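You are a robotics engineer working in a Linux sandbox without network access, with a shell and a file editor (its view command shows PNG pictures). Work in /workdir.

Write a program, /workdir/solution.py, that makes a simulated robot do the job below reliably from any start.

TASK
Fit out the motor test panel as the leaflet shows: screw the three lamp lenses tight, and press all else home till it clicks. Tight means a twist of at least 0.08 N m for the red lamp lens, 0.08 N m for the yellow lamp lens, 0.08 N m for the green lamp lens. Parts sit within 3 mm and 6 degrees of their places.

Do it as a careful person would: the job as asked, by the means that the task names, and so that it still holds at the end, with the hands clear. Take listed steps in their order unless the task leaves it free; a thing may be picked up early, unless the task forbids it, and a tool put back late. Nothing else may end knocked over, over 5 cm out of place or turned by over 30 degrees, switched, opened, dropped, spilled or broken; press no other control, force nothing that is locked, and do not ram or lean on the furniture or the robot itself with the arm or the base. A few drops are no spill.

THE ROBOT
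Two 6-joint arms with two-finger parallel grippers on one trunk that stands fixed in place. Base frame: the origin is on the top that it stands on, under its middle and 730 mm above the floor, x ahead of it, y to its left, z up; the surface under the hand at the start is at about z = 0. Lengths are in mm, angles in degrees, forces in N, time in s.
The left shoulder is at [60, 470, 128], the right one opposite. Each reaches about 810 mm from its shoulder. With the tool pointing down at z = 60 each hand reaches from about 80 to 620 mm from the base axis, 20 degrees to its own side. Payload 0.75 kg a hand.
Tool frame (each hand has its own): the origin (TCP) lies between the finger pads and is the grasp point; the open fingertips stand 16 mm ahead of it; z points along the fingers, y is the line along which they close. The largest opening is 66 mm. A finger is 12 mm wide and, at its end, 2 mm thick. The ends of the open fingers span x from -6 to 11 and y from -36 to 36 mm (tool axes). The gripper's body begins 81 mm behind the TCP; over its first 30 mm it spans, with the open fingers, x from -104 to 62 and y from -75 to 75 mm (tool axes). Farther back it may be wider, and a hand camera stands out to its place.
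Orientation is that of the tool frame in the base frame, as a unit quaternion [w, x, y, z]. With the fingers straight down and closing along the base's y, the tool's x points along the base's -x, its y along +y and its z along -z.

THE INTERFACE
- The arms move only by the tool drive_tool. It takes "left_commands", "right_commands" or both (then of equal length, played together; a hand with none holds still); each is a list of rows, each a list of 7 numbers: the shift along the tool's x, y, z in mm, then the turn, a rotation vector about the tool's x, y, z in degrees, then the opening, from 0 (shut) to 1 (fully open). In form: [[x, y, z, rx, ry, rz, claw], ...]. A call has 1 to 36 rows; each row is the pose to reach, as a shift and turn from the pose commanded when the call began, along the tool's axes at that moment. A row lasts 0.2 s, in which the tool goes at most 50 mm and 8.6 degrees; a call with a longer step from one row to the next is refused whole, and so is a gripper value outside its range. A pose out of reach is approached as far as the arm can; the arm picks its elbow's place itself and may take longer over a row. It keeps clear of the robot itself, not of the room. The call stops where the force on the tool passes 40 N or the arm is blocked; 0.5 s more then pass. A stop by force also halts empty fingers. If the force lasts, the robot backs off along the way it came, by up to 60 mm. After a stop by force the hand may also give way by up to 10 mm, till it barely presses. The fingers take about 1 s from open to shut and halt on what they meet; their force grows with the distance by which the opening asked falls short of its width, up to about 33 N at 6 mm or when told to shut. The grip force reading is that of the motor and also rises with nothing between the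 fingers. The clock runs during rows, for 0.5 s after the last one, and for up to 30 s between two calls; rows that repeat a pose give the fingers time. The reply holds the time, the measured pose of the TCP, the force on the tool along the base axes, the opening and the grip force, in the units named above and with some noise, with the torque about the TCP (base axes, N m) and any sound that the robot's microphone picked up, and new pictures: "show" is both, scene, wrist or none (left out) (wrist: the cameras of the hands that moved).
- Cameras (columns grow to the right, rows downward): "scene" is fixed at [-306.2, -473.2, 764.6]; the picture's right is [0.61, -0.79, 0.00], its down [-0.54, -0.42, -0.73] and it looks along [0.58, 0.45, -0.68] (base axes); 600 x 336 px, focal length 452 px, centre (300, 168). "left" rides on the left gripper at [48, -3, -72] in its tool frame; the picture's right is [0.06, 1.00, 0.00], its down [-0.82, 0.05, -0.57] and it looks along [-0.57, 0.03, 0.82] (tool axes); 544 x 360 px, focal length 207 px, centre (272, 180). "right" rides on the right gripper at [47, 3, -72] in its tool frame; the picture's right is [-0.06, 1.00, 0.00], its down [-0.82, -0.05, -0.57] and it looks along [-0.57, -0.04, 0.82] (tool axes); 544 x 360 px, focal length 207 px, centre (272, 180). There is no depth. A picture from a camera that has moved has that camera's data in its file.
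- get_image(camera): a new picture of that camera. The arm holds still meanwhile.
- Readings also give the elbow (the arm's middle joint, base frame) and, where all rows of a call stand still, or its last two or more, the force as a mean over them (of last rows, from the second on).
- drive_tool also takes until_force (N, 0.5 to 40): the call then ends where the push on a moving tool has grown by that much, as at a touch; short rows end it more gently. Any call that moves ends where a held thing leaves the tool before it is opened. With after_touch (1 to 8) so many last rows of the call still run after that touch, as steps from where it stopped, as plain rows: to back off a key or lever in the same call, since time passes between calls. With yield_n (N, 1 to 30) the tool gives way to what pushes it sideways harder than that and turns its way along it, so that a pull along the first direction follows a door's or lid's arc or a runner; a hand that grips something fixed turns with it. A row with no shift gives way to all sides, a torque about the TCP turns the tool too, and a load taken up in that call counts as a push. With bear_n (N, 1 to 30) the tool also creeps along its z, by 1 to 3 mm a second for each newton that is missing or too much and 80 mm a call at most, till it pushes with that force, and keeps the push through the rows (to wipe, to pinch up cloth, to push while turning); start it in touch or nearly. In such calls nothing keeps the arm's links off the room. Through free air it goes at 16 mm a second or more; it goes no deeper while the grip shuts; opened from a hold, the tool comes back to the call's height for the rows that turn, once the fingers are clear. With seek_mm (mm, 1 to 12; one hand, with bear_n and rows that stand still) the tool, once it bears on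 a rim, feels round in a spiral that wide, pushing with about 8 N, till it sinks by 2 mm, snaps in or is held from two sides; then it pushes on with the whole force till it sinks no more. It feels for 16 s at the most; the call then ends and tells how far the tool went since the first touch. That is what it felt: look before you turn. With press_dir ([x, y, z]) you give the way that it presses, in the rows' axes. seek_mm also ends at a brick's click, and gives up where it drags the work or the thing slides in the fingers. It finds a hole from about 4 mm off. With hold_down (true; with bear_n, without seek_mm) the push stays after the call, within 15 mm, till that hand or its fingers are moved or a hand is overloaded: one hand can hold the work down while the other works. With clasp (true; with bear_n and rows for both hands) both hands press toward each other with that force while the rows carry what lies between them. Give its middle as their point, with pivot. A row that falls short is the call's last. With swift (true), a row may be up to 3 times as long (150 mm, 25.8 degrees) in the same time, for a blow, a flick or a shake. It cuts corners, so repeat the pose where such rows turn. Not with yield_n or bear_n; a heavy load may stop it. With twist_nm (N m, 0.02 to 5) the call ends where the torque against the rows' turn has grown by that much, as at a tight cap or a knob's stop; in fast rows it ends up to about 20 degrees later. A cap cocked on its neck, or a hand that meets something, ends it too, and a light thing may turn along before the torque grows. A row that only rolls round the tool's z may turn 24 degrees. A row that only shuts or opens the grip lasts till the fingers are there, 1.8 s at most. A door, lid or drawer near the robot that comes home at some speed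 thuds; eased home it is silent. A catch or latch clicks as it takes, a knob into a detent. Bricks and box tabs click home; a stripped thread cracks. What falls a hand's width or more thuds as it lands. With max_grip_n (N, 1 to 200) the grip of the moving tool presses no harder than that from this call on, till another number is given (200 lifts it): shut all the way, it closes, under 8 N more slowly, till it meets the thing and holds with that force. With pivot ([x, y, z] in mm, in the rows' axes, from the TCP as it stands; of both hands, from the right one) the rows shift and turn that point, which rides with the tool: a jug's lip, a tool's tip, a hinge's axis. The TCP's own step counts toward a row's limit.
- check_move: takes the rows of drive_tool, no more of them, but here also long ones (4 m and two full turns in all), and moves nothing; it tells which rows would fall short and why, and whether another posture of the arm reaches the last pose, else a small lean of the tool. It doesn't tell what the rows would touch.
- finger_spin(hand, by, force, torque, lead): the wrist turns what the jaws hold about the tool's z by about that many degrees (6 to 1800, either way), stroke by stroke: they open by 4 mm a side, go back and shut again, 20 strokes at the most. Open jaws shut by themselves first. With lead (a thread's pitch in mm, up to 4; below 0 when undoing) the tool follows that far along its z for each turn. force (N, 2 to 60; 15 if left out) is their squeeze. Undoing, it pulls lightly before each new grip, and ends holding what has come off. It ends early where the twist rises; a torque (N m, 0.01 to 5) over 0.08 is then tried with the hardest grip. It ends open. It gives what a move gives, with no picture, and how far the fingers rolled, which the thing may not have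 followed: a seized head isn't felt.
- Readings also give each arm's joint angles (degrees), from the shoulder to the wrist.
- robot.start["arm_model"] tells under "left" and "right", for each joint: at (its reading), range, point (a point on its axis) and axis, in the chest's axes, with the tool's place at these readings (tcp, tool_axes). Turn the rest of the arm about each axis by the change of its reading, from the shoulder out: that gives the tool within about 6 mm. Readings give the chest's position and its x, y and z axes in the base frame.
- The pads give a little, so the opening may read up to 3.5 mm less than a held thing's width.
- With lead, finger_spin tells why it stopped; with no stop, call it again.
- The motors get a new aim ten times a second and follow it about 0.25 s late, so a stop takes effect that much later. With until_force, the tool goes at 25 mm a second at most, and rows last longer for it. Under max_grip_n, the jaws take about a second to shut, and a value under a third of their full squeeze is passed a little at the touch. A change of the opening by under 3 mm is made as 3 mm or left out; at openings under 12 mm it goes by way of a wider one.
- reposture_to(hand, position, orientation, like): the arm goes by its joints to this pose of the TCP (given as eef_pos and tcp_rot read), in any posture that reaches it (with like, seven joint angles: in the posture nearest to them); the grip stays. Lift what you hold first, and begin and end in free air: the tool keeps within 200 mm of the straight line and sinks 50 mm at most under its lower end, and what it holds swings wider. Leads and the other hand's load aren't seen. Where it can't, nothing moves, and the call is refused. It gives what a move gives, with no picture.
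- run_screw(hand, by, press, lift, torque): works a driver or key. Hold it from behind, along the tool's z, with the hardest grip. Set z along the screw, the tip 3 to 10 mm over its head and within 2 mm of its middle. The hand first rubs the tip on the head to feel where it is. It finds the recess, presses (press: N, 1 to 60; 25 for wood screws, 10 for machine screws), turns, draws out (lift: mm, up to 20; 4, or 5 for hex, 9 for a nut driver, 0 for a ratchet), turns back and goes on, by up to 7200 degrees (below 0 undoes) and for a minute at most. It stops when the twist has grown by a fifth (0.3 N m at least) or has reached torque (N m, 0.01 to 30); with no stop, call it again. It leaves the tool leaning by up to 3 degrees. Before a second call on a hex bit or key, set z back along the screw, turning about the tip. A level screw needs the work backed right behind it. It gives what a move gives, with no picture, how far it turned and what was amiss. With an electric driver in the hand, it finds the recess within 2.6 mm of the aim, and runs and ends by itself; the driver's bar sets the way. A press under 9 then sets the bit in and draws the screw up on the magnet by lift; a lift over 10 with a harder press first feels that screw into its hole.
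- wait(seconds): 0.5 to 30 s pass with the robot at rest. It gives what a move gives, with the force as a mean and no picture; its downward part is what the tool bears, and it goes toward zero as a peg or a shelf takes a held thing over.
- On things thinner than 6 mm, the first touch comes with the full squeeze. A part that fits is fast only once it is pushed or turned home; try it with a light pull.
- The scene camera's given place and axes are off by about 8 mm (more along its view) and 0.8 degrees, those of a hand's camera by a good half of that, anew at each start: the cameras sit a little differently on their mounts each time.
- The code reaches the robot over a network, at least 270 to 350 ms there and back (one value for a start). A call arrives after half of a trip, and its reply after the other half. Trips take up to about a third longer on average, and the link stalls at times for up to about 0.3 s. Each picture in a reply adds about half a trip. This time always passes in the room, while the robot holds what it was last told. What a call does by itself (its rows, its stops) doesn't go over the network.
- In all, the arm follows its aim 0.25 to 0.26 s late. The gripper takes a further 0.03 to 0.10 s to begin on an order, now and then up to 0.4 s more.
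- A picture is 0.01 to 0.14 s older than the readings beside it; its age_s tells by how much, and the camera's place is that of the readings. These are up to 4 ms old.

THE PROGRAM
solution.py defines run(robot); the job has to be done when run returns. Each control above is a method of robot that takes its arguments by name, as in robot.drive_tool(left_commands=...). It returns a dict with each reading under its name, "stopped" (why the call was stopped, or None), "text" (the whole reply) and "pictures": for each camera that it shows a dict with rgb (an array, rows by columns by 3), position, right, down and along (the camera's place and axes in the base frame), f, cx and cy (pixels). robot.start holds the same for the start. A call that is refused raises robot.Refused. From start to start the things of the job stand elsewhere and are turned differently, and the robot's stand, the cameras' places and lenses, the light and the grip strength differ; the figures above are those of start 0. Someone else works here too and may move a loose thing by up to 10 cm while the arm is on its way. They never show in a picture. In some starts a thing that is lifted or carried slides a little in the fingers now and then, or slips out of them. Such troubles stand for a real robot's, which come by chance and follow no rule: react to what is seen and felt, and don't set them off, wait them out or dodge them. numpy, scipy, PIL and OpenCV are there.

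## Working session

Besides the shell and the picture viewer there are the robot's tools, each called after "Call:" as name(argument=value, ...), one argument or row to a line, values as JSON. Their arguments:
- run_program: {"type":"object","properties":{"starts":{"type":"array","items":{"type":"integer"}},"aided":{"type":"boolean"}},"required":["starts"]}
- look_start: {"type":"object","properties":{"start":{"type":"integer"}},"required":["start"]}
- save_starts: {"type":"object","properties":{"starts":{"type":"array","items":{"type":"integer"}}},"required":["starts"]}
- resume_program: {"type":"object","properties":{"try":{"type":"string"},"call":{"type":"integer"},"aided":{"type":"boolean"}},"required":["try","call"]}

Start 0 reads:
clock: 0.0
left_eef_pos: [333.0, 121.4, 223.7]
left_tcp_rot: [-0.004, 0.0, 1.0, 0.005]
left_contact_force: [1.2, -0.5, 0.6]
left_torque: [0.03, 0.01, -0.01]
left_finger_gap: 66.0
left_finger_force: 0.1
left_joint angles: [51.9, 17.4, 0.0, 67.4, 0.0, 95.9, 51.9]
left_elbow: [150.0, 354.0, 396.1]
right_eef_pos: [318.3, -156.4, 280.0]
right_tcp_rot: [-0.002, 0.0, 1.0, -0.004]
right_contact_force: [-0.3, 0.6, -0.3]
right_torque: [0.01, 0.02, -0.03]
right_finger_gap: 66.0
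right_finger_force: 0.1
right_joint angles: [50.6, 11.1, 0.0, 65.6, -0.1, 103.9, 50.5]
right_elbow: [134.2, -380.1, 410.8]
chest position: [0.1, 0.2, 127.9]
chest axes: [[1.0, -0.0002, 0.0], [0.0002, 1.0, 0.0], [0.0, 0.0, 1.0]]
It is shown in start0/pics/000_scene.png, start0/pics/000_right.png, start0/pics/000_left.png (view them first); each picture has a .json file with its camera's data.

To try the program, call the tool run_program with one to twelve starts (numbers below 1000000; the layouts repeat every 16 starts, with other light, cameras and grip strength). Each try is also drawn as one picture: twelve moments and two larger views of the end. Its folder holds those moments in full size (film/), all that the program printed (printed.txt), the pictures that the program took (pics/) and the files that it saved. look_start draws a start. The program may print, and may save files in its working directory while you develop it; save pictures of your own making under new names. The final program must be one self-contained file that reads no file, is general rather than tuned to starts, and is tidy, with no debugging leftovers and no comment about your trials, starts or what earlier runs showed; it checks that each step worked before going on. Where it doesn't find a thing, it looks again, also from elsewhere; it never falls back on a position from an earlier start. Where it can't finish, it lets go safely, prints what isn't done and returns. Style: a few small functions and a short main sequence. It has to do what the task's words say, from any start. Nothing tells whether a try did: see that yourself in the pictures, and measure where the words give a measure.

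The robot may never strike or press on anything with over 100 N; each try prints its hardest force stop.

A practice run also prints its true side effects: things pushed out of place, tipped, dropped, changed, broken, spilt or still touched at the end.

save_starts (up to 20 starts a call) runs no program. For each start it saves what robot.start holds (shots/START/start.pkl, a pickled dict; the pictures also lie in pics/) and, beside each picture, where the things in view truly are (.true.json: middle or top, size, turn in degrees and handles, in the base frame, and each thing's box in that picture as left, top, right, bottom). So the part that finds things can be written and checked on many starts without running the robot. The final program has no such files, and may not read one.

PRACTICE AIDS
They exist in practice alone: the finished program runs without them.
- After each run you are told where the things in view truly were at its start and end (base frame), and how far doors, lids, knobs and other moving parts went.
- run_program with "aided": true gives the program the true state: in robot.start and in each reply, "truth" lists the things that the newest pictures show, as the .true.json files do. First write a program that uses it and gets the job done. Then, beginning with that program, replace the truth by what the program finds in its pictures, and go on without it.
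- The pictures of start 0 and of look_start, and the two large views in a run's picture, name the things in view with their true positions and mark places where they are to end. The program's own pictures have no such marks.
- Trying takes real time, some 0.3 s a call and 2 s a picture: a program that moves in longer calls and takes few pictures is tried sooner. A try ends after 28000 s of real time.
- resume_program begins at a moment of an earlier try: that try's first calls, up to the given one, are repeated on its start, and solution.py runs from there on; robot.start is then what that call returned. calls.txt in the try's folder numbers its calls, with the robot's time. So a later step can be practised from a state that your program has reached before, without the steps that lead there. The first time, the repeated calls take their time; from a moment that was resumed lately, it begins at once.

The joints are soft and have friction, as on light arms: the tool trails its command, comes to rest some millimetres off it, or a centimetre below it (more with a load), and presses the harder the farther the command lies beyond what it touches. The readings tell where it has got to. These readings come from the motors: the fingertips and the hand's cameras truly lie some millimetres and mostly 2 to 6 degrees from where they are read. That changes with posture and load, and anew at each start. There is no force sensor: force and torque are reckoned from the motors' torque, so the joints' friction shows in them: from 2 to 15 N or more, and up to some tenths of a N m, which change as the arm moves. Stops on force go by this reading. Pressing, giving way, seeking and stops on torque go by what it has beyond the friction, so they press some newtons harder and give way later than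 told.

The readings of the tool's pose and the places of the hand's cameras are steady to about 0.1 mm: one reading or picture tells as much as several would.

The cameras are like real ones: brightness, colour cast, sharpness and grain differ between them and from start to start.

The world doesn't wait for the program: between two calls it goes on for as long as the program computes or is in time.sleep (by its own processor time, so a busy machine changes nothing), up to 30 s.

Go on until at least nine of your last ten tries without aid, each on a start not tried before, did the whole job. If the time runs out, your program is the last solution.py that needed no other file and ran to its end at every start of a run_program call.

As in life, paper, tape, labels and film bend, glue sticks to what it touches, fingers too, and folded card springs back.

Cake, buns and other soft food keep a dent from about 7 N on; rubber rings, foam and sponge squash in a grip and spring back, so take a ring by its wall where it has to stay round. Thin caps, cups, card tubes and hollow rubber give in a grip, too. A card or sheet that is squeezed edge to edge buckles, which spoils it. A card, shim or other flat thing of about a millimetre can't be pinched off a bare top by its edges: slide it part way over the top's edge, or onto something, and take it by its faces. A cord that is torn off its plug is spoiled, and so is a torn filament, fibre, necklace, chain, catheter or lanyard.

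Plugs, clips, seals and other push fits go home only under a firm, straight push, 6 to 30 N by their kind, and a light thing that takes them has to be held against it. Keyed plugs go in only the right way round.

```bash
cd /workdir; ls -laR . | head -50; cat start0/pics/*.json; nproc; free -g; python3 -V
```

```text
.:
total 16
drwxr-xr-x  4 agent agent 4096 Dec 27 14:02 .
drwxr-xr-x 22 root  root  4096 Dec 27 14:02 ..
drwxr-xr-x  2 agent agent 4096 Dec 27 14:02 pics
drwxr-xr-x  3 agent agent 4096 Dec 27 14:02 start0

./pics:
total 8
drwxr-xr-x 2 agent agent 4096 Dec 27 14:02 .
drwxr-xr-x 4 agent agent 4096 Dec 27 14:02 ..

./start0:
total 12
drwxr-xr-x 3 agent agent 4096 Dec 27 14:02 .
drwxr-xr-x 4 agent agent 4096 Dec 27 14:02 ..
drwxr-xr-x 2 agent agent 4096 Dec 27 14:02 pics

./start0/pics:
total 912
drwxr-xr-x 2 agent agent   4096 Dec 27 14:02 .
drwxr-xr-x 3 agent agent   4096 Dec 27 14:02 ..
-rw-r--r-- 1 agent agent    192 Jan  1  1970 000_left.json
-rw-r--r-- 1 agent agent 288946 Jan  1  1970 000_left.png
-rw-r--r-- 1 agent agent    198 Jan  1  1970 000_right.json
-rw-r--r-- 1 agent agent 264921 Jan  1  1970 000_right.png
-rw-r--r-- 1 agent agent    195 Jan  1  1970 000_scene.json
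-rw-r--r-- 1 agent agent 354014 Jan  1  1970 000_scene.png
{"position": [286.7, 117.3, 295.1], "right": [-0.059, 0.9982, 0.0114], "down": [0.8213, 0.042, 0.5688], "along": [0.5674, 0.043, -0.8223], "f": 206.6, "cx": 272.0, "cy": 180.0, "age_s": 0.099}{"position": [271.0, -154.1, 352.7], "right": [0.0606, 0.9981, -0.0088], "down": [0.8192, -0.0447, 0.5718], "along": [0.5703, -0.0418, -0.8203], "f": 206.6, "cx": 272.0, "cy": 180.0, "age_s": 0.101}{"position": [-306.2, -473.2, 764.6], "right": [0.6143, -0.7891, 0.0], "down": [-0.5372, -0.4182, -0.7325], "along": [0.5779, 0.45, -0.6808], "f": 451.5, "cx": 300.0, "cy": 168.0, "age_s": 0.105}2
               total        used        free      shared  buff/cache   available
Mem:               3           0           3           0           0           3
Swap:              0           0           0
Python 3.13.15
```

View /workdir/start0/pics/000_scene.png

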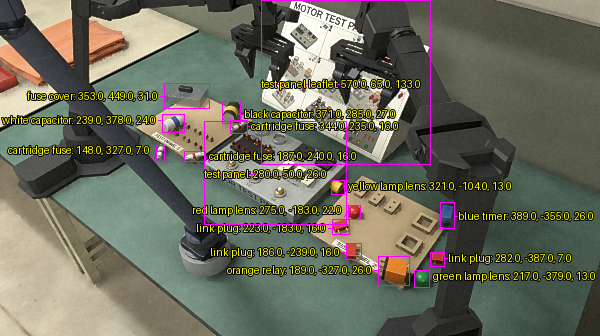

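View /workdir/start0/pics/000_right.png

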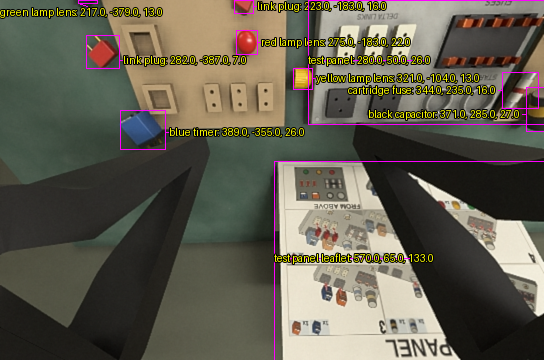

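View /workdir/start0/pics/000_left.png

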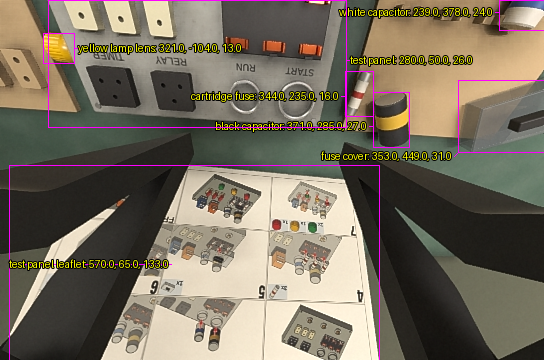

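Call:
save_starts(
  starts=[0,1,2,3,4,5,6,7,8,9,10,11,12,13,14,15],
)

```text
shots/0: start.pkl, pics/000_scene.true.json, pics/000_right.true.json, pics/000_left.true.json
shots/1: start.pkl, pics/000_scene.true.json, pics/000_right.true.json, pics/000_left.true.json
shots/2: start.pkl, pics/000_scene.true.json, pics/000_right.true.json, pics/000_left.true.json
shots/3: start.pkl, pics/000_scene.true.json, pics/000_right.true.json, pics/000_left.true.json
shots/4: start.pkl, pics/000_scene.true.json, pics/000_right.true.json, pics/000_left.true.json
shots/5: start.pkl, pics/000_scene.true.json, pics/000_right.true.json, pics/000_left.true.json
shots/6: start.pkl, pics/000_scene.true.json, pics/000_right.true.json, pics/000_left.true.json
shots/7: start.pkl, pics/000_scene.true.json, pics/000_right.true.json, pics/000_left.true.json
shots/8: start.pkl, pics/000_scene.true.json, pics/000_right.true.json, pics/000_left.true.json
shots/9: start.pkl, pics/000_scene.true.json, pics/000_right.true.json, pics/000_left.true.json
shots/10: start.pkl, pics/000_scene.true.json, pics/000_right.true.json, pics/000_left.true.json
shots/11: start.pkl, pics/000_scene.true.json, pics/000_right.true.json, pics/000_left.true.json
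shots/12: start.pkl, pics/000_scene.true.json, pics/000_right.true.json, pics/000_left.true.json
shots/13: start.pkl, pics/000_scene.true.json, pics/000_right.true.json, pics/000_left.true.json
shots/14: start.pkl, pics/000_scene.true.json, pics/000_right.true.json, pics/000_left.true.json
shots/15: start.pkl, pics/000_scene.true.json, pics/000_right.true.json, pics/000_left.true.json
```

```bash
cd /workdir; ls -R shots/0; cat shots/0/pics/000_scene.true.json; echo; python3 -c "
import pickle
s=pickle.load(open('shots/0/start.pkl','rb'))
for k,v in s.items():
    if k=='pictures':
        for c,p in v.items(): print(c,{a:(b if a!='rgb' else b.shape) for a,b in p.items()})
    else: print(k,repr(v))
"; pip list 2>/dev/null
```

```text
shots/0:
pics
start.pkl

shots/0/pics:
000_left.json
000_left.png
000_left.true.json
000_right.json
000_right.png
000_right.true.json
000_scene.json
000_scene.png
000_scene.true.json
{"time_s": 0.0, "things": [{"name": "cartridge fuse", "centre": [344.0, 235.0, 16.0], "size": [14.0, 51.0, 14.0], "yaw": 83.0, "tilt": 0, "foot_top_z": [9.0, 23.0], "box": [230, 120, 247, 133]}, {"name": "cartridge fuse", "centre": [148.0, 327.0, 7.0], "size": [14.0, 51.0, 14.0], "yaw": 131.0, "tilt": 180, "foot_top_z": [0.0, 14.0], "box": [156, 145, 164, 161]}, {"name": "cartridge fuse", "centre": [187.0, 240.0, 16.0], "size": [14.0, 51.0, 14.0], "yaw": -121.0, "tilt": 0, "foot_top_z": [9.0, 23.0], "box": [184, 151, 205, 161]}, {"name": "fuse cover", "centre": [353.0, 449.0, 31.0], "size": [109.0, 65.0, 43.0], "yaw": -66.0, "tilt": 0, "foot_top_z": [9.0, 52.0], "box": [164, 83, 209, 108]}, {"name": "black capacitor", "centre": [371.0, 285.0, 27.0], "size": [36.0, 36.0, 60.0], "yaw": 117.0, "tilt": 90, "foot_top_z": [6.0, 48.0], "box": [222, 101, 240, 123]},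 {"name": "white capacitor", "centre": [239.0, 378.0, 24.0], "size": [30.0, 30.0, 52.0], "yaw": -97.0, "tilt": 90, "foot_top_z": [7.0, 41.0], "box": [162, 114, 184, 132]}, {"name": "link plug", "centre": [282.0, -387.0, 7.0], "size": [13.0, 32.0, 29.0], "yaw": 142.0, "tilt": 90, "foot_top_z": [0.0, 13.0], "box": [430, 252, 444, 266]}, {"name": "link plug", "centre": [223.0, -183.0, 16.0], "size": [13.0, 32.0, 29.0], "yaw": -107.0, "tilt": 90, "foot_top_z": [9.0, 22.0], "box": [332, 219, 349, 234]}, {"name": "link plug", "centre": [186.0, -239.0, 16.0], "size": [13.0, 32.0, 29.0], "yaw": 98.0, "tilt": 90, "foot_top_z": [9.0, 22.0], "box": [346, 243, 361, 259]}, {"name": "orange relay", "centre": [189.0, -327.0, 26.0], "size": [34.0, 34.0, 54.0], "yaw": -92.0, "tilt": 90, "foot_top_z": [9.0, 43.0], "box": [378, 256, 409, 285]}, {"name": "blue timer", "centre": [389.0, -355.0, 26.0], "size": [34.0, 34.0, 57.0], "yaw": -57.0, "tilt": 90, "foot_top_z": [9.0, 43.0], "box": [440, 202, 454, 228]}, {"name": "red lamp lens", "centre": [275.0, -183.0, 22.0], "size": [27.0, 27.0, 25.0], "yaw": 15.0, "tilt": 0, "foot_top_z": [9.0, 34.0], "box": [348, 205, 360, 219]}, {"name": "yellow lamp lens", "centre": [321.0, -104.0, 13.0], "size": [27.0, 27.0, 25.0], "yaw": -2.0, "tilt": 90, "foot_top_z": [-5.0, 32.0], "box": [331, 180, 344, 194]}, {"name": "green lamp lens", "centre": [217.0, -379.0, 13.0], "size": [27.0, 27.0, 25.0], "yaw": 146.0, "tilt": 0, "foot_top_z": [0.0, 25.0], "box": [414, 270, 429, 287]}, {"name": "test panel", "centre": [280.0, 50.0, 26.0], "size": [280.0, 210.0, 51.0], "yaw": -90.0, "tilt": 0, "foot_top_z": [0.0, 51.0], "box": [204, 121, 346, 224]}, {"name": "test panel leaflet", "centre": [570.0, 65.0, 133.0], "size": [420.0, 193.0, 265.0], "yaw": -93.0, "tilt": 0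, "foot_top_z": [0.0, 265.0], "box": [261, 0, 430, 164]}]}
stopped None
text 'clock: 0.0\nleft_eef_pos: [333.0, 121.4, 223.7]\nleft_tcp_rot: [-0.004, 0.0, 1.0, 0.005]\nleft_contact_force: [1.2, -0.5, 0.6]\nleft_torque: [0.03, 0.01, -0.01]\nleft_finger_gap: 66.0\nleft_finger_force: 0.1\nleft_joint angles: [51.9, 17.4, 0.0, 67.4, 0.0, 95.9, 51.9]\nleft_elbow: [150.0, 354.0, 396.1]\nright_eef_pos: [318.3, -156.4, 280.0]\nright_tcp_rot: [-0.002, 0.0, 1.0, -0.004]\nright_contact_force: [-0.3, 0.6, -0.3]\nright_torque: [0.01, 0.02, -0.03]\nright_finger_gap: 66.0\nright_finger_force: 0.1\nright_joint angles: [50.6, 11.1, 0.0, 65.6, -0.1, 103.9, 50.5]\nright_elbow: [134.2, -380.1, 410.8]\nchest position: [0.1, 0.2, 127.9]\nchest axes: [[1.0, -0.0002, 0.0], [0.0002, 1.0, 0.0], [0.0, 0.0, 1.0]]'
clock 0.0
left_eef_pos [333.0, 121.4, 223.7]
left_tcp_rot [-0.004, 0.0, 1.0, 0.005]
left_contact_force [1.2, -0.5, 0.6]
left_torque [0.03, 0.01, -0.01]
left_finger_gap 66.0
left_finger_force 0.1
left_joint angles [51.9, 17.4, 0.0, 67.4, 0.0, 95.9, 51.9]
left_elbow [150.0, 354.0, 396.1]
right_eef_pos [318.3, -156.4, 280.0]
right_tcp_rot [-0.002, 0.0, 1.0, -0.004]
right_contact_force [-0.3, 0.6, -0.3]
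right_torque [0.01, 0.02, -0.03]
right_finger_gap 66.0
right_finger_force 0.1
right_joint angles [50.6, 11.1, 0.0, 65.6, -0.1, 103.9, 50.5]
right_elbow [134.2, -380.1, 410.8]
chest position [0.1, 0.2, 127.9]
chest axes [[1.0, -0.0002, 0.0], [0.0002, 1.0, 0.0], [0.0, 0.0, 1.0]]
scene {'position': array([-306.2, -473.2,  764.6]), 'right': array([ 0.6143, -0.7891,  0.    ]), 'down': array([-0.5372, -0.4182, -0.7325]), 'along': array([ 0.5779,  0.45  , -0.6808]), 'f': 451.5, 'cx': 300.0, 'cy': 168.0, 'age_s': 0.105, 'rgb': (336, 600, 3)}
right {'position': array([ 271. , -154.1,  352.7]), 'right': array([ 0.0606,  0.9981, -0.0088]), 'down': array([ 0.8192, -0.0447,  0.5718]), 'along': array([ 0.5703, -0.0418, -0.8203]), 'f': 206.6, 'cx': 272.0, 'cy': 180.0, 'age_s': 0.101, 'rgb': (360, 544, 3)}
left {'position': array([286.7, 117.3, 295.1]), 'right': array([-0.059 ,  0.9982,  0.0114]), 'down': array([0.8213, 0.042 , 0.5688]), 'along': array([ 0.5674,  0.043 , -0.8223]), 'f': 206.6, 'cx': 272.0, 'cy': 180.0, 'age_s': 0.099, 'rgb': (360, 544, 3)}
arm_model {'left': {'at': [51.94, 17.43, 0.0, 67.43, 0.01, 95.91, 51.87], 'range': [[-175.0, 175.0], [-104.0, 70.0], [0.0, 0.0], [2.0, 178.0], [-175.0, 175.0], [-105.0, 126.0], [-175.0, 175.0]], 'point': [[60.0, 470.0, -48.0], [60.0, 470.0, 0.0], [60.0, 470.0, 0.0], [150.4, 354.5, 268.4], [273.2, 197.7, 286.4], [334.6, 119.3, 295.4], [333.7, 120.4, 190.6]], 'axis': [[0.0, 0.0, -1.0], [0.7874, 0.6165, 0.0], [0.0, 0.0, 0.0], [0.7874, 0.6165, 0.0], [-0.614, 0.7842, -0.0897], [0.7874, 0.6165, -0.0001], [0.0083, -0.0104, 0.9999]], 'slides': [False, False, False, False, False, False, False], 'tcp': [333.0, 121.3, 95.6], 'tool_axes': [[-1.0, 0.0003, 0.0075], [0.0004, 0.9999, 0.0104], [-0.0075, 0.0104, -0.9999]]}, 'right': {'at': [50.58, 11.13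, 0.0, 65.57, -0.14, 103.87, 50.52], 'range': [[-175.0, 175.0], [-104.0, 70.0], [0.0, 0.0], [2.0, 178.0], [-175.0, 175.0], [-105.0, 126.0], [-175.0, 175.0]], 'point': [[60.0, -470.0, -48.0], [60.0, -470.0, 0.0], [60.0, -470.0, 0.0], [133.9, -380.1, 282.9], [257.5, -229.8, 328.9], [319.3, -154.6, 351.9], [318.8, -155.5, 247.1]], 'axis': [[0.0, 0.0, 1.0], [-0.7725, 0.635, 0.0], [0.0, 0.0, 0.0], [-0.7725, 0.635, 0.0], [0.618, 0.7518, 0.2299], [-0.7722, 0.6354, -0.0024], [-0.0045, -0.0093, -0.9999]], 'slides': [False, False, False, False, False, False, False], 'tcp': [318.4, -156.4, 152.1], 'tool_axes': [[-1.0, 0.0004, 0.0037], [0.0004, 1.0, -0.0093], [-0.0037, -0.0093, -1.0]]}}
```

```bash
cd /workdir; mkdir -p v; cat > mont.py <<'E'
import sys
from PIL import Image
def mont(files,out,cols=2,scale=1.0,crop=None):
    ims=[Image.open(f).convert('RGB') for f in files]
    if crop: ims=[i.crop(crop) for i in ims]
    ims=[i.resize((int(i.width*scale),int(i.height*scale)),Image.LANCZOS) for i in ims]
    w=max(i.width for i in ims);h=max(i.height for i in ims)
    rows=(len(ims)+cols-1)//cols
    m=Image.new('RGB',(w*cols,h*rows))
    for k,i in enumerate(ims): m.paste(i,((k%cols)*w,(k//cols)*h))
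    m.save(out)
if __name__=='__main__':
    out=sys.argv[1];cols=int(sys.argv[2]);scale=float(sys.argv[3])
    mont(sys.argv[4:],out,cols,scale)
E
python3 -c "
from mont import mont
mont(['shots/0/pics/000_scene.png'],'v/a.png',1,4,(130,0,500,310))
mont(['shots/0/pics/000_left.png','shots/0/pics/000_right.png'],'v/b.png',1,2.5)
mont(['shots/%d/pics/000_scene.png'%i for i in range(16)],'v/c.png',4,1.1,(100,0,520,330))
"; which gcc g++ cc clang; python3 -c "
import numpy,scipy,cv2,PIL
print(numpy.__version__,scipy.__version__,cv2.__version__,PIL.__version__)
import pkgutil
print([m.name for m in pkgutil.iter_modules() if 'site-packages' in str(m.module_finder)])"
```

```text
2.3.5 1.16.1 4.12.0 12.3.0
['OpenGL', 'PIL', 'absl', 'etils', 'fsspec', 'glfw', 'importlib_resources', 'mujoco', 'numpy', 'scipy', 'typing_extensions', 'zipp']which: no gcc in (/usr/local/sbin:/usr/local/bin:/usr/sbin:/usr/bin:/sbin:/bin)
which: no g++ in (/usr/local/sbin:/usr/local/bin:/usr/sbin:/usr/bin:/sbin:/bin)
which: no cc in (/usr/local/sbin:/usr/local/bin:/usr/sbin:/usr/bin:/sbin:/bin)
which: no clang in (/usr/local/sbin:/usr/local/bin:/usr/sbin:/usr/bin:/sbin:/bin)
```

View /workdir/v/a.png

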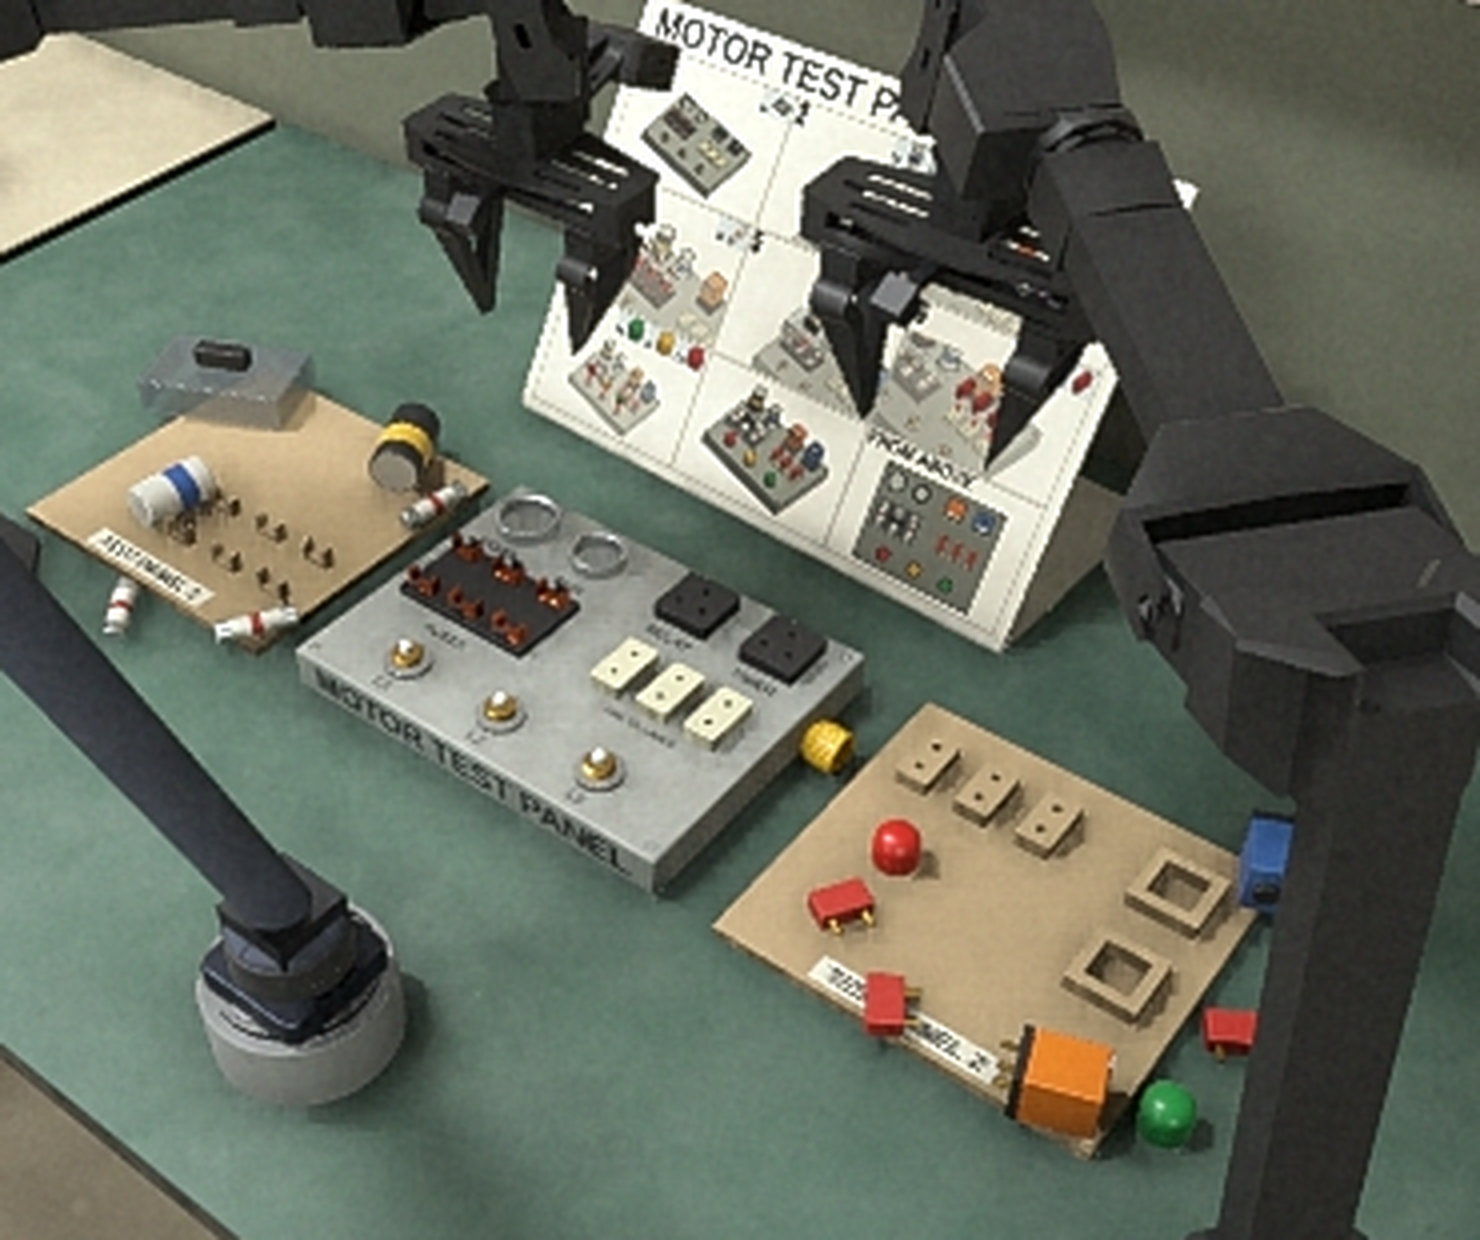

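View /workdir/v/b.png

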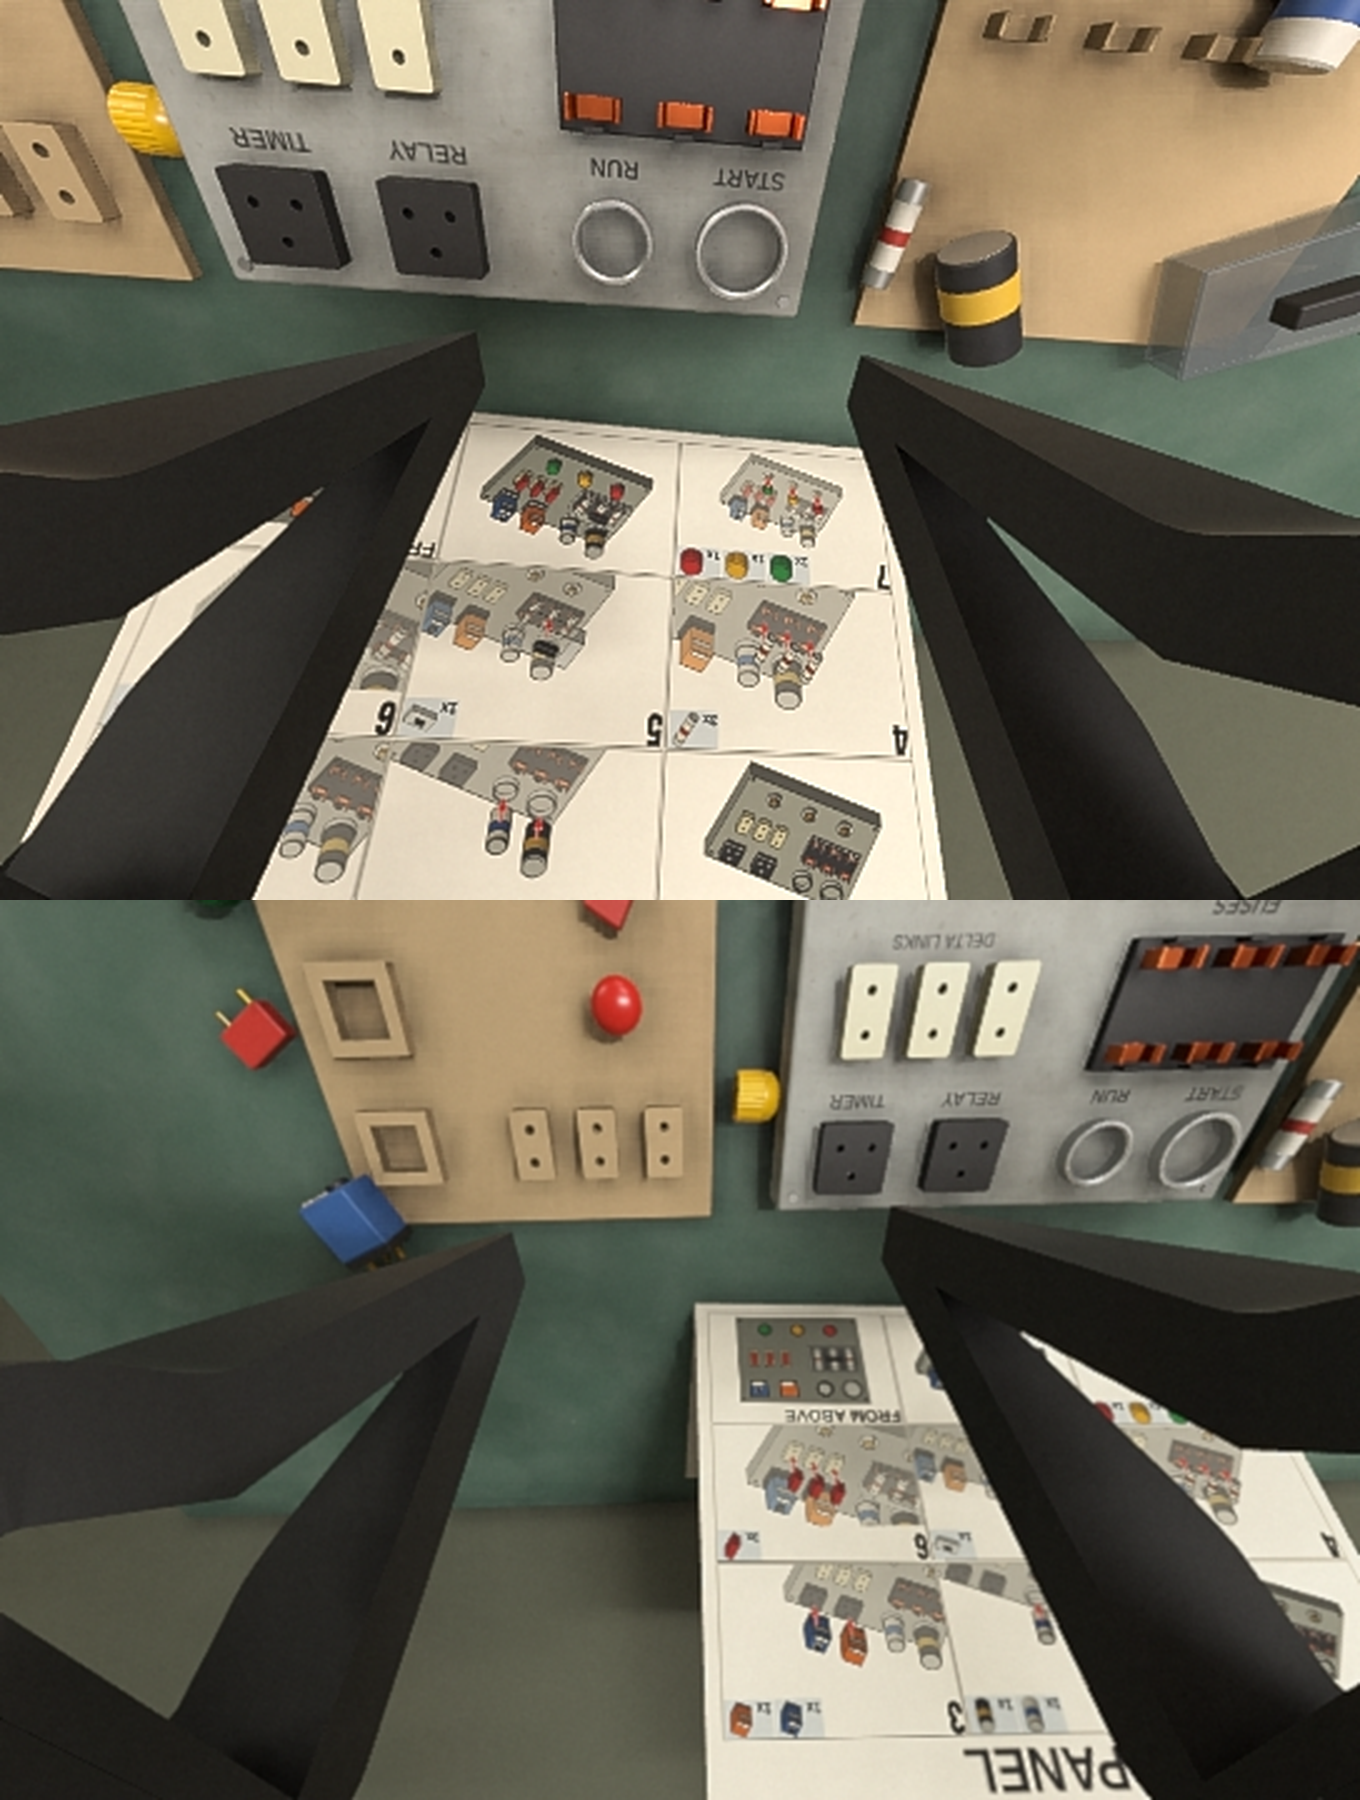

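View /workdir/v/c.png

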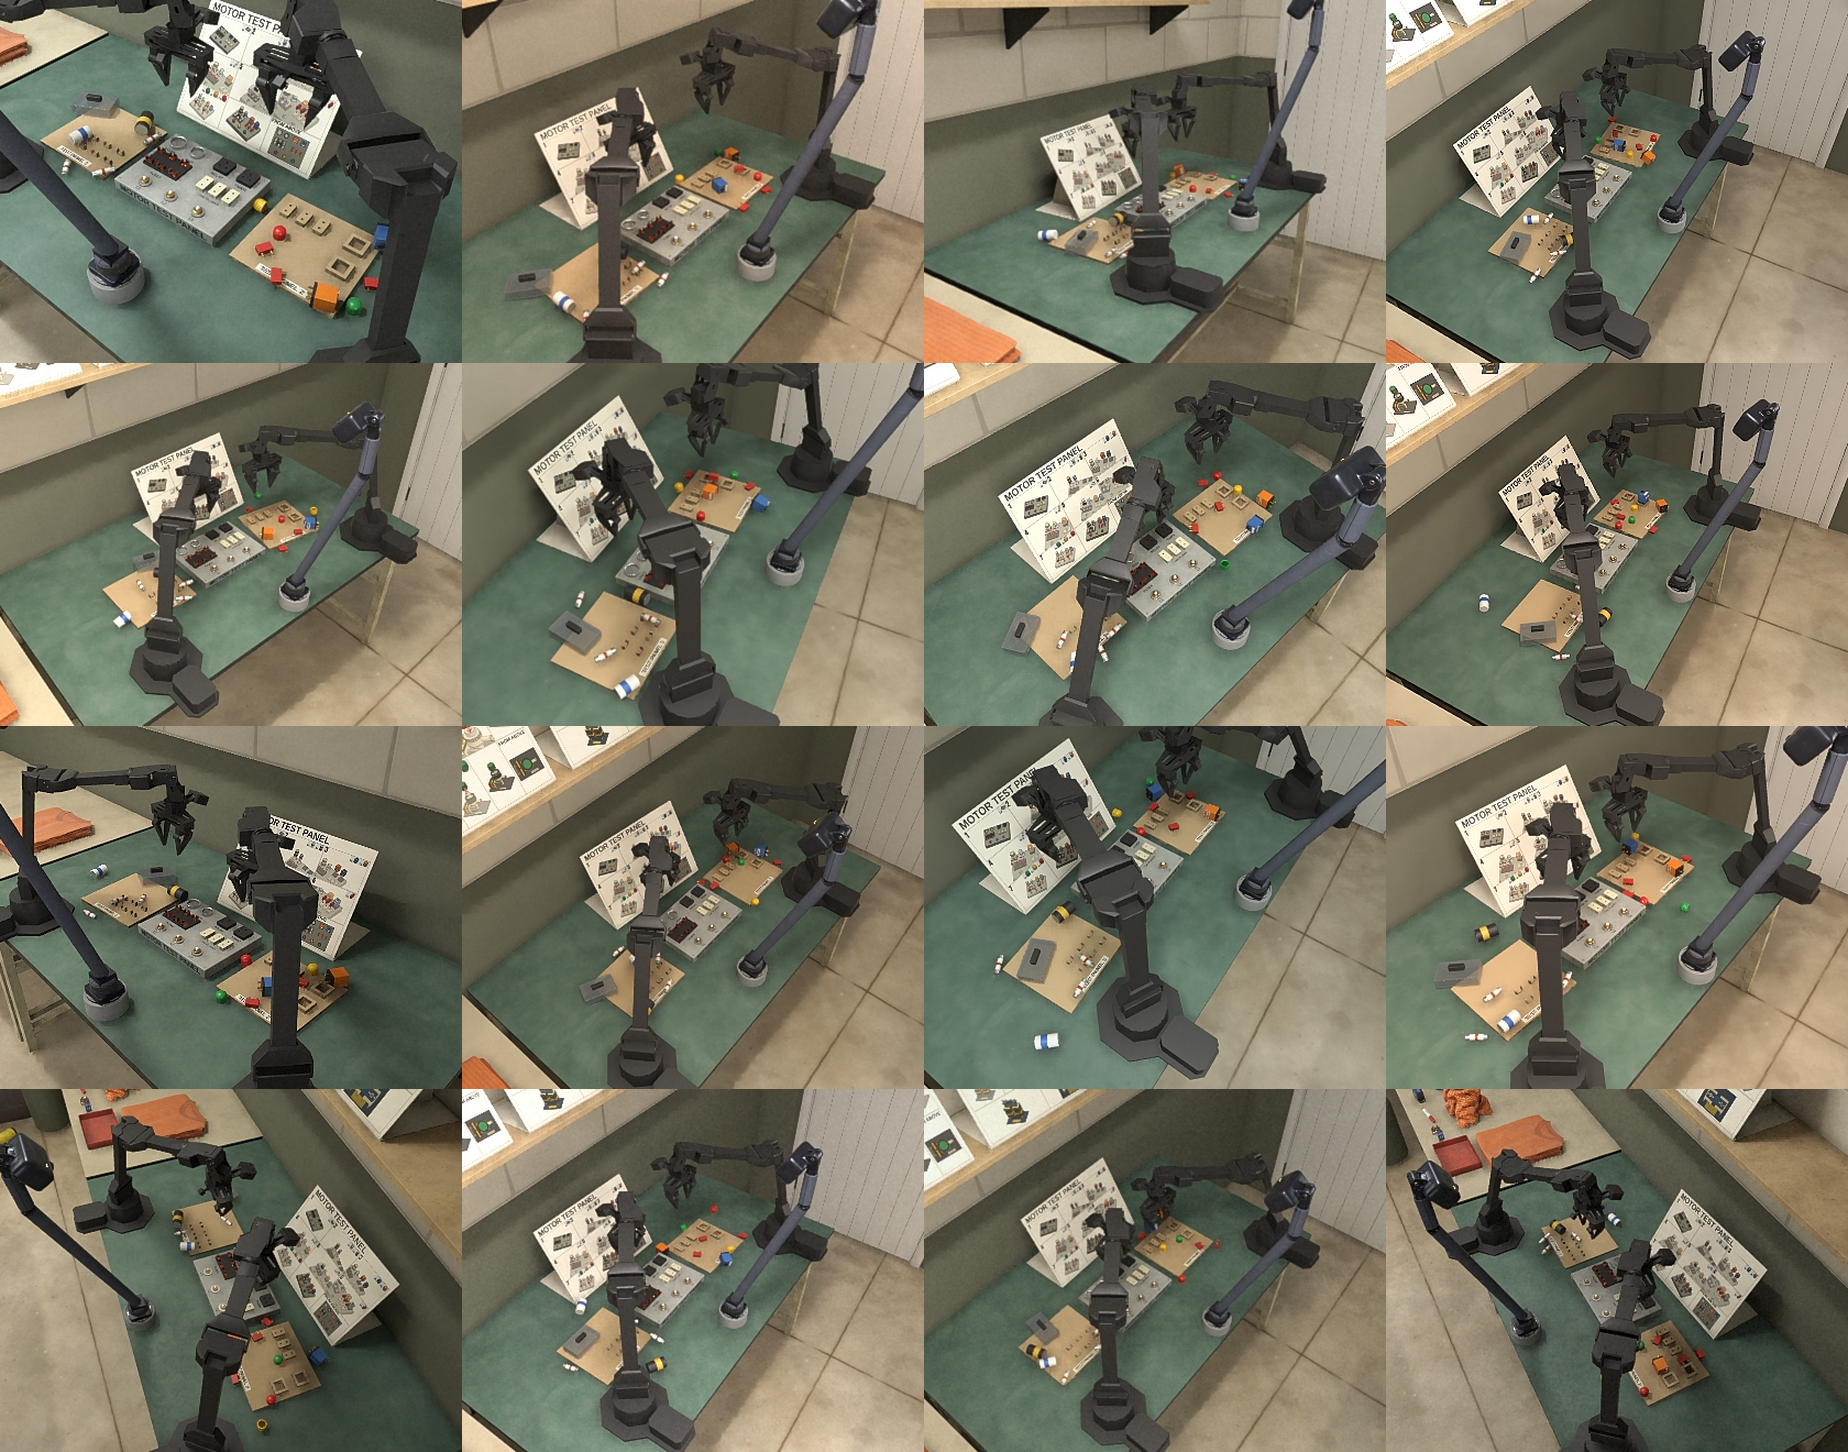

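```bash
cd /workdir; cat > tab.py <<'E'
import json,collections
allt=collections.defaultdict(list)
for s in range(16):
    seen={}
    for c in ['scene','left','right']:
        for t in json.load(open(f'shots/{s}/pics/000_{c}.true.json'))['things']:
            seen[(t['name'],tuple(t['centre']))]=t
    for t in seen.values(): allt[t['name']].append((s,t))
for n,l in allt.items():
    print(n,set(tuple(t['size']) for s,t in l), set(k for s,t in l for k in t))
    print('   '+'; '.join('%d:(%d,%d,%d)y%d t%d'%(s,*t['centre'],t['yaw'],t['tilt']) for s,t in l))
E
python3 tab.py
```

```text
cartridge fuse {(14.0, 51.0, 14.0)} {'name', 'box', 'size', 'centre', 'foot_top_z', 'tilt', 'yaw'}
   0:(344,235,16)y83 t0; 0:(148,327,7)y131 t180; 0:(187,240,16)y-121 t0; 1:(234,204,16)y6 t0; 1:(160,192,7)y-164 t0; 1:(211,405,16)y48 t0; 2:(191,395,7)y-12 t0; 2:(225,421,16)y5 t0; 2:(391,301,16)y11 t0; 3:(372,208,16)y2 t0; 3:(270,429,13)y175 t15; 3:(257,318,16)y134 t0; 4:(230,278,16)y146 t0; 4:(280,233,16)y169 t0; 4:(369,354,16)y82 t0; 5:(437,331,7)y19 t79; 5:(286,445,16)y-31 t0; 5:(240,310,20)y-90 t0; 6:(214,227,16)y-177 t0; 6:(288,343,16)y29 t0; 6:(188,287,12)y-105 t12; 7:(294,151,7)y-87 t165; 7:(242,277,16)y-95 t0; 7:(211,421,7)y-54 t0; 8:(265,352,19)y-87 t10; 8:(175,358,7)y7 t100; 8:(326,307,16)y127 t0; 9:(279,156,16)y39 t0; 9:(407,222,7)y178 t0; 9:(179,219,16)y-160 t0; 10:(253,438,16)y-95 t0; 10:(219,505,16)y-169 t0; 10:(435,574,7)y32 t0; 11:(288,499,7)y-49 t108; 11:(344,398,16)y176 t0; 11:(233,250,16)y20 t0; 12:(226,287,16)y89 t0; 12:(411,151,7)y79 t170; 12:(405,285,16)y-156 t0; 13:(313,479,7)y-74 t0; 13:(155,230,12)y-85 t12; 13:(267,233,16)y145 t0; 14:(297,287,16)y-167 t0; 14:(253,489,16)y-155 t0; 14:(243,325,16)y151 t0; 15:(325,304,16)y-170 t0; 15:(197,302,7)y123 t180; 15:(215,355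,13)y-75 t16
fuse cover {(109.0, 65.0, 43.0)} {'name', 'box', 'size', 'centre', 'foot_top_z', 'tilt', 'yaw'}
   0:(353,449,31)y-66 t0; 1:(404,416,27)y-135 t5; 2:(328,425,31)y108 t0; 3:(386,372,31)y-76 t0; 4:(449,265,27)y-106 t8; 5:(380,428,31)y-7 t0; 6:(373,412,31)y-58 t0; 7:(315,388,31)y36 t0; 8:(446,390,29)y-20 t6; 9:(341,376,31)y-114 t0; 10:(355,511,31)y-65 t0; 11:(459,408,29)y-139 t7; 12:(445,422,27)y-68 t7; 13:(345,390,31)y-90 t0; 14:(442,407,31)y172 t0; 15:(460,381,29)y-1 t8
black capacitor {(36.0, 36.0, 60.0)} {'name', 'box', 'size', 'centre', 'foot_top_z', 'tilt', 'yaw'}
   0:(371,285,27)y117 t90; 1:(314,202,27)y110 t90; 2:(332,238,27)y16 t90; 3:(251,255,27)y-34 t90; 4:(360,269,27)y134 t90; 5:(308,259,18)y-91 t90; 6:(348,190,27)y39 t91; 7:(170,233,18)y176 t90; 8:(421,250,27)y-173 t89; 9:(171,333,27)y150 t90; 10:(394,363,27)y158 t90; 11:(514,266,18)y158 t90; 12:(233,347,27)y156 t90; 13:(92,319,18)y-29 t90; 14:(390,484,27)y-68 t90; 15:(279,375,27)y-163 t90
white capacitor {(30.0, 30.0, 52.0)} {'name', 'box', 'size', 'centre', 'foot_top_z', 'tilt', 'yaw'}
   0:(239,378,24)y-97 t90; 1:(285,405,24)y87 t90; 2:(446,445,20)y54 t101; 3:(415,246,24)y126 t90; 4:(277,483,20)y98 t79; 5:(198,495,24)y-21 t90; 6:(207,360,24)y52 t91; 7:(546,366,15)y38 t90; 8:(331,558,15)y-79 t90; 9:(319,219,24)y-150 t90; 10:(197,645,15)y-46 t90; 11:(252,429,24)y-1 t90; 12:(229,213,24)y73 t89; 13:(455,275,15)y-149 t90; 14:(333,486,24)y-27 t90; 15:(497,319,15)y9 t90
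link plug {(13.0, 32.0, 29.0)} {'name', 'box', 'size', 'centre', 'foot_top_z', 'tilt', 'yaw'}
   0:(282,-387,7)y142 t90; 0:(223,-183,16)y-107 t90; 0:(186,-239,16)y98 t90; 1:(153,-328,7)y167 t90; 1:(166,-201,9)y-180 t101; 1:(277,-353,26)y137 t0; 2:(293,-381,7)y-99 t90; 2:(211,-184,16)y-160 t90; 2:(143,-208,7)y163 t90; 3:(277,-309,16)y-161 t90; 3:(408,-328,16)y58 t90; 3:(472,-429,7)y-4 t90; 4:(452,-214,12)y-5 t90; 4:(224,-260,16)y158 t90; 4:(197,-153,7)y-31 t90; 5:(324,-269,26)y98 t0; 5:(212,-292,16)y-26 t90; 5:(417,-269,7)y81 t90; 6:(425,-355,7)y135 t90; 6:(306,-184,16)y133 t90; 6:(310,-312,16)y-139 t90; 7:(213,-240,9)y178 t101; 7:(352,-249,16)y-100 t90; 7:(420,-319,16)y-74 t90; 8:(430,-180,16)y-9 t90; 8:(373,-272,16)y-126 t90; 8:(243,-235,16)y91 t90; 9:(388,-211,7)y95 t90; 9:(216,-487,12)y-111 t92; 9:(341,-233,12)y90 t95; 10:(365,-259,16)y-105 t90; 10:(324,-94,16)y168 t90; 10:(430,-135,16)y-61 t90; 11:(338,-154,16)y132 t90; 11:(265,-372,9)y-90 t100; 11:(310,-120,9)y87 t101; 12:(381,-161,11)y90 t84; 12:(326,-199,16)y107 t90; 12:(216,-303,9)y174 t102; 13:(180,-386,7)y100 t90; 13:(269,-182,16)y-73 t90; 13:(294,-264,16)y152 t90; 14:(250,-253,16)y-83 t90; 14:(458,-153,9)y21 t101; 15:(359,-227,16)y130 t90; 15:(399,-332,16)y-96 t90; 15:(456,-333,9)y-7 t101
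orange relay {(34.0, 34.0, 54.0)} {'name', 'box', 'size', 'centre', 'foot_top_z', 'tilt', 'yaw'}
   0:(189,-327,26)y-92 t90; 1:(353,-432,17)y-11 t90; 2:(420,-321,22)y26 t90; 3:(219,-258,25)y-174 t107; 4:(288,-154,26)y-142 t90; 5:(306,-204,26)y88 t90; 6:(224,-438,17)y-19 t90; 7:(230,-368,26)y-72 t90; 8:(441,-324,26)y-4 t90; 9:(395,-433,26)y17 t90; 10:(250,-215,26)y2 t90; 11:(255,-291,26)y-13 t90; 12:(245,-205,26)y80 t90; 13:(387,-118,17)y80 t90; 14:(475,-297,21)y-31 t90; 15:(319,-315,26)y-100 t90
blue timer {(34.0, 34.0, 57.0)} {'name', 'box', 'size', 'centre', 'foot_top_z', 'tilt', 'yaw'}
   0:(389,-355,26)y-57 t90; 1:(277,-235,26)y155 t90; 2:(128,-313,17)y-168 t90; 3:(345,-264,26)y16 t90; 4:(222,-329,26)y40 t90; 5:(151,-223,22)y175 t102; 6:(182,-328,26)y145 t90; 7:(316,-371,40)y-94 t0; 8:(301,-235,26)y-40 t90; 9:(302,-499,21)y-68 t90; 10:(475,-192,17)y-109 t90; 11:(435,-290,26)y-56 t90; 12:(476,-324,17)y-97 t90; 13:(161,-214,24)y177 t102; 14:(465,-208,22)y0 t77; 15:(240,-205,26)y85 t90
red lamp lens {(27.0, 27.0, 25.0)} {'name', 'box', 'size', 'centre', 'foot_top_z', 'tilt', 'yaw'}
   0:(275,-183,22)y15 t0; 1:(210,-364,22)y-2 t0; 2:(270,-158,22)y-132 t0; 3:(251,-383,22)y168 t0; 4:(319,-267,22)y42 t0; 5:(287,-89,22)y-153 t0; 6:(409,-409,13)y-171 t0; 7:(333,-189,22)y52 t0; 8:(343,-118,17)y171 t25; 9:(384,-369,22)y-176 t0; 10:(403,-15,17)y-89 t22; 11:(254,-113,13)y179 t90; 12:(285,-401,22)y-154 t0; 13:(363,-449,13)y175 t88; 14:(209,-78,13)y1 t0; 15:(234,-370,22)y-70 t0
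yellow lamp lens {(27.0, 27.0, 25.0)} {'name', 'box', 'size', 'centre', 'foot_top_z', 'tilt', 'yaw'}
   0:(321,-104,13)y-2 t90; 1:(412,-202,13)y17 t0; 2:(415,-257,13)y-107 t0; 3:(288,-241,22)y-141 t0; 4:(278,-407,12)y3 t173; 5:(409,-187,17)y152 t25; 6:(316,-404,22)y-143 t0; 7:(327,-316,22)y22 t0; 8:(433,-262,22)y-61 t0; 9:(168,-262,17)y-76 t25; 10:(517,-40,13)y96 t90; 11:(465,-361,13)y-96 t0; 12:(233,-457,12)y168 t173; 13:(175,-274,22)y-55 t0; 14:(354,-150,22)y-149 t0
green lamp lens {(27.0, 27.0, 25.0)} {'name', 'box', 'size', 'centre', 'foot_top_z', 'tilt', 'yaw'}
   0:(217,-379,13)y146 t0; 1:(410,-424,13)y-174 t0; 2:(204,-376,13)y58 t0; 3:(445,-258,22)y-134 t0; 4:(497,-311,13)y76 t90; 5:(276,-329,13)y170 t0; 6:(148,-150,12)y-17 t173; 7:(304,-244,22)y-16 t0; 8:(206,-169,13)y3 t0; 9:(330,-397,22)y162 t0; 10:(517,-236,13)y-79 t90; 11:(146,-172,13)y106 t90; 12:(355,-295,22)y87 t0; 13:(402,-277,17)y77 t23; 14:(332,-225,22)y-99 t0; 15:(303,-226,22)y141 t0
test panel {(280.0, 210.0, 51.0)} {'name', 'box', 'size', 'centre', 'foot_top_z', 'tilt', 'yaw'}
   0:(280,50,26)y-90 t0; 1:(280,0,26)y-90 t0; 2:(280,50,26)y-90 t0; 3:(330,0,26)y-90 t0; 4:(330,50,26)y-90 t0; 5:(280,100,26)y-90 t0; 6:(280,0,26)y-90 t0; 7:(330,0,26)y-90 t0; 8:(330,50,26)y-90 t0; 9:(280,-50,26)y-90 t0; 10:(330,150,26)y-90 t0; 11:(330,50,26)y-90 t0; 12:(330,0,26)y-90 t0; 13:(280,50,26)y-90 t0; 14:(330,100,26)y-90 t0; 15:(330,0,26)y-90 t0
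test panel leaflet {(420.0, 193.0, 265.0)} {'name', 'box', 'size', 'centre', 'foot_top_z', 'tilt', 'yaw'}
   0:(570,65,133)y-93 t0; 1:(570,-36,133)y-90 t0; 9:(556,-63,133)y-95 t0; 10:(586,213,133)y-90 t0; 14:(627,23,133)y-89 t0; 15:(611,-90,133)y-86 t0
relay board {(230.0, 220.0, 20.0)} {'name', 'box', 'size', 'centre', 'foot_top_z', 'tilt', 'yaw'}
   2:(285,-245,10)y-90 t0; 3:(341,-309,10)y-84 t0; 4:(322,-249,10)y-99 t0; 6:(285,-295,10)y-90 t0; 7:(330,-297,10)y-94 t0; 8:(335,-245,10)y-90 t0; 11:(335,-245,10)y-90 t0; 12:(335,-295,10)y-90 t0; 13:(280,-250,10)y-93 t0; 14:(335,-195,10)y-90 t0; 15:(335,-295,10)y-90 t0
fuse board {(230.0, 220.0, 23.0)} {'name', 'box', 'size', 'centre', 'foot_top_z', 'tilt', 'yaw'}
   5:(285,395,12)y-90 t0
```

Call:
look_start(
  start=4,
)

```text
clock: 0.0
left_eef_pos: [338.5, 104.2, 223.9]
left_tcp_rot: [-0.004, 0.001, 1.0, 0.005]
left_contact_force: [-0.2, 0.0, -0.6]
left_torque: [0.04, 0.01, 0.01]
left_finger_gap: 65.9
left_finger_force: 0.0
left_joint angles: [52.7, 21.4, 0.0, 61.4, 0.0, 98.0, 52.6]
left_elbow: [160.1, 338.9, 385.8]
right_eef_pos: [323.9, -144.0, 224.4]
right_tcp_rot: [-0.004, -0.001, 1.0, -0.004]
right_contact_force: [0.3, 0.1, -1.0]
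right_torque: [-0.01, 0.03, 0.01]
right_finger_gap: 65.9
right_finger_force: 0.1
right_joint angles: [51.0, 12.3, 0.0, 74.7, 0.0, 93.7, 50.9]
right_elbow: [136.8, -375.0, 408.0]
chest position: [-0.1, 0.0, 127.9]
chest axes: [[1.0, -0.0002, 0.0], [0.0002, 1.0, 0.0], [0.0, 0.0, 1.0]]
pictures: runs/002_start4/pics/000_scene.png, runs/002_start4/pics/000_right.png, runs/002_start4/pics/000_left.png
```

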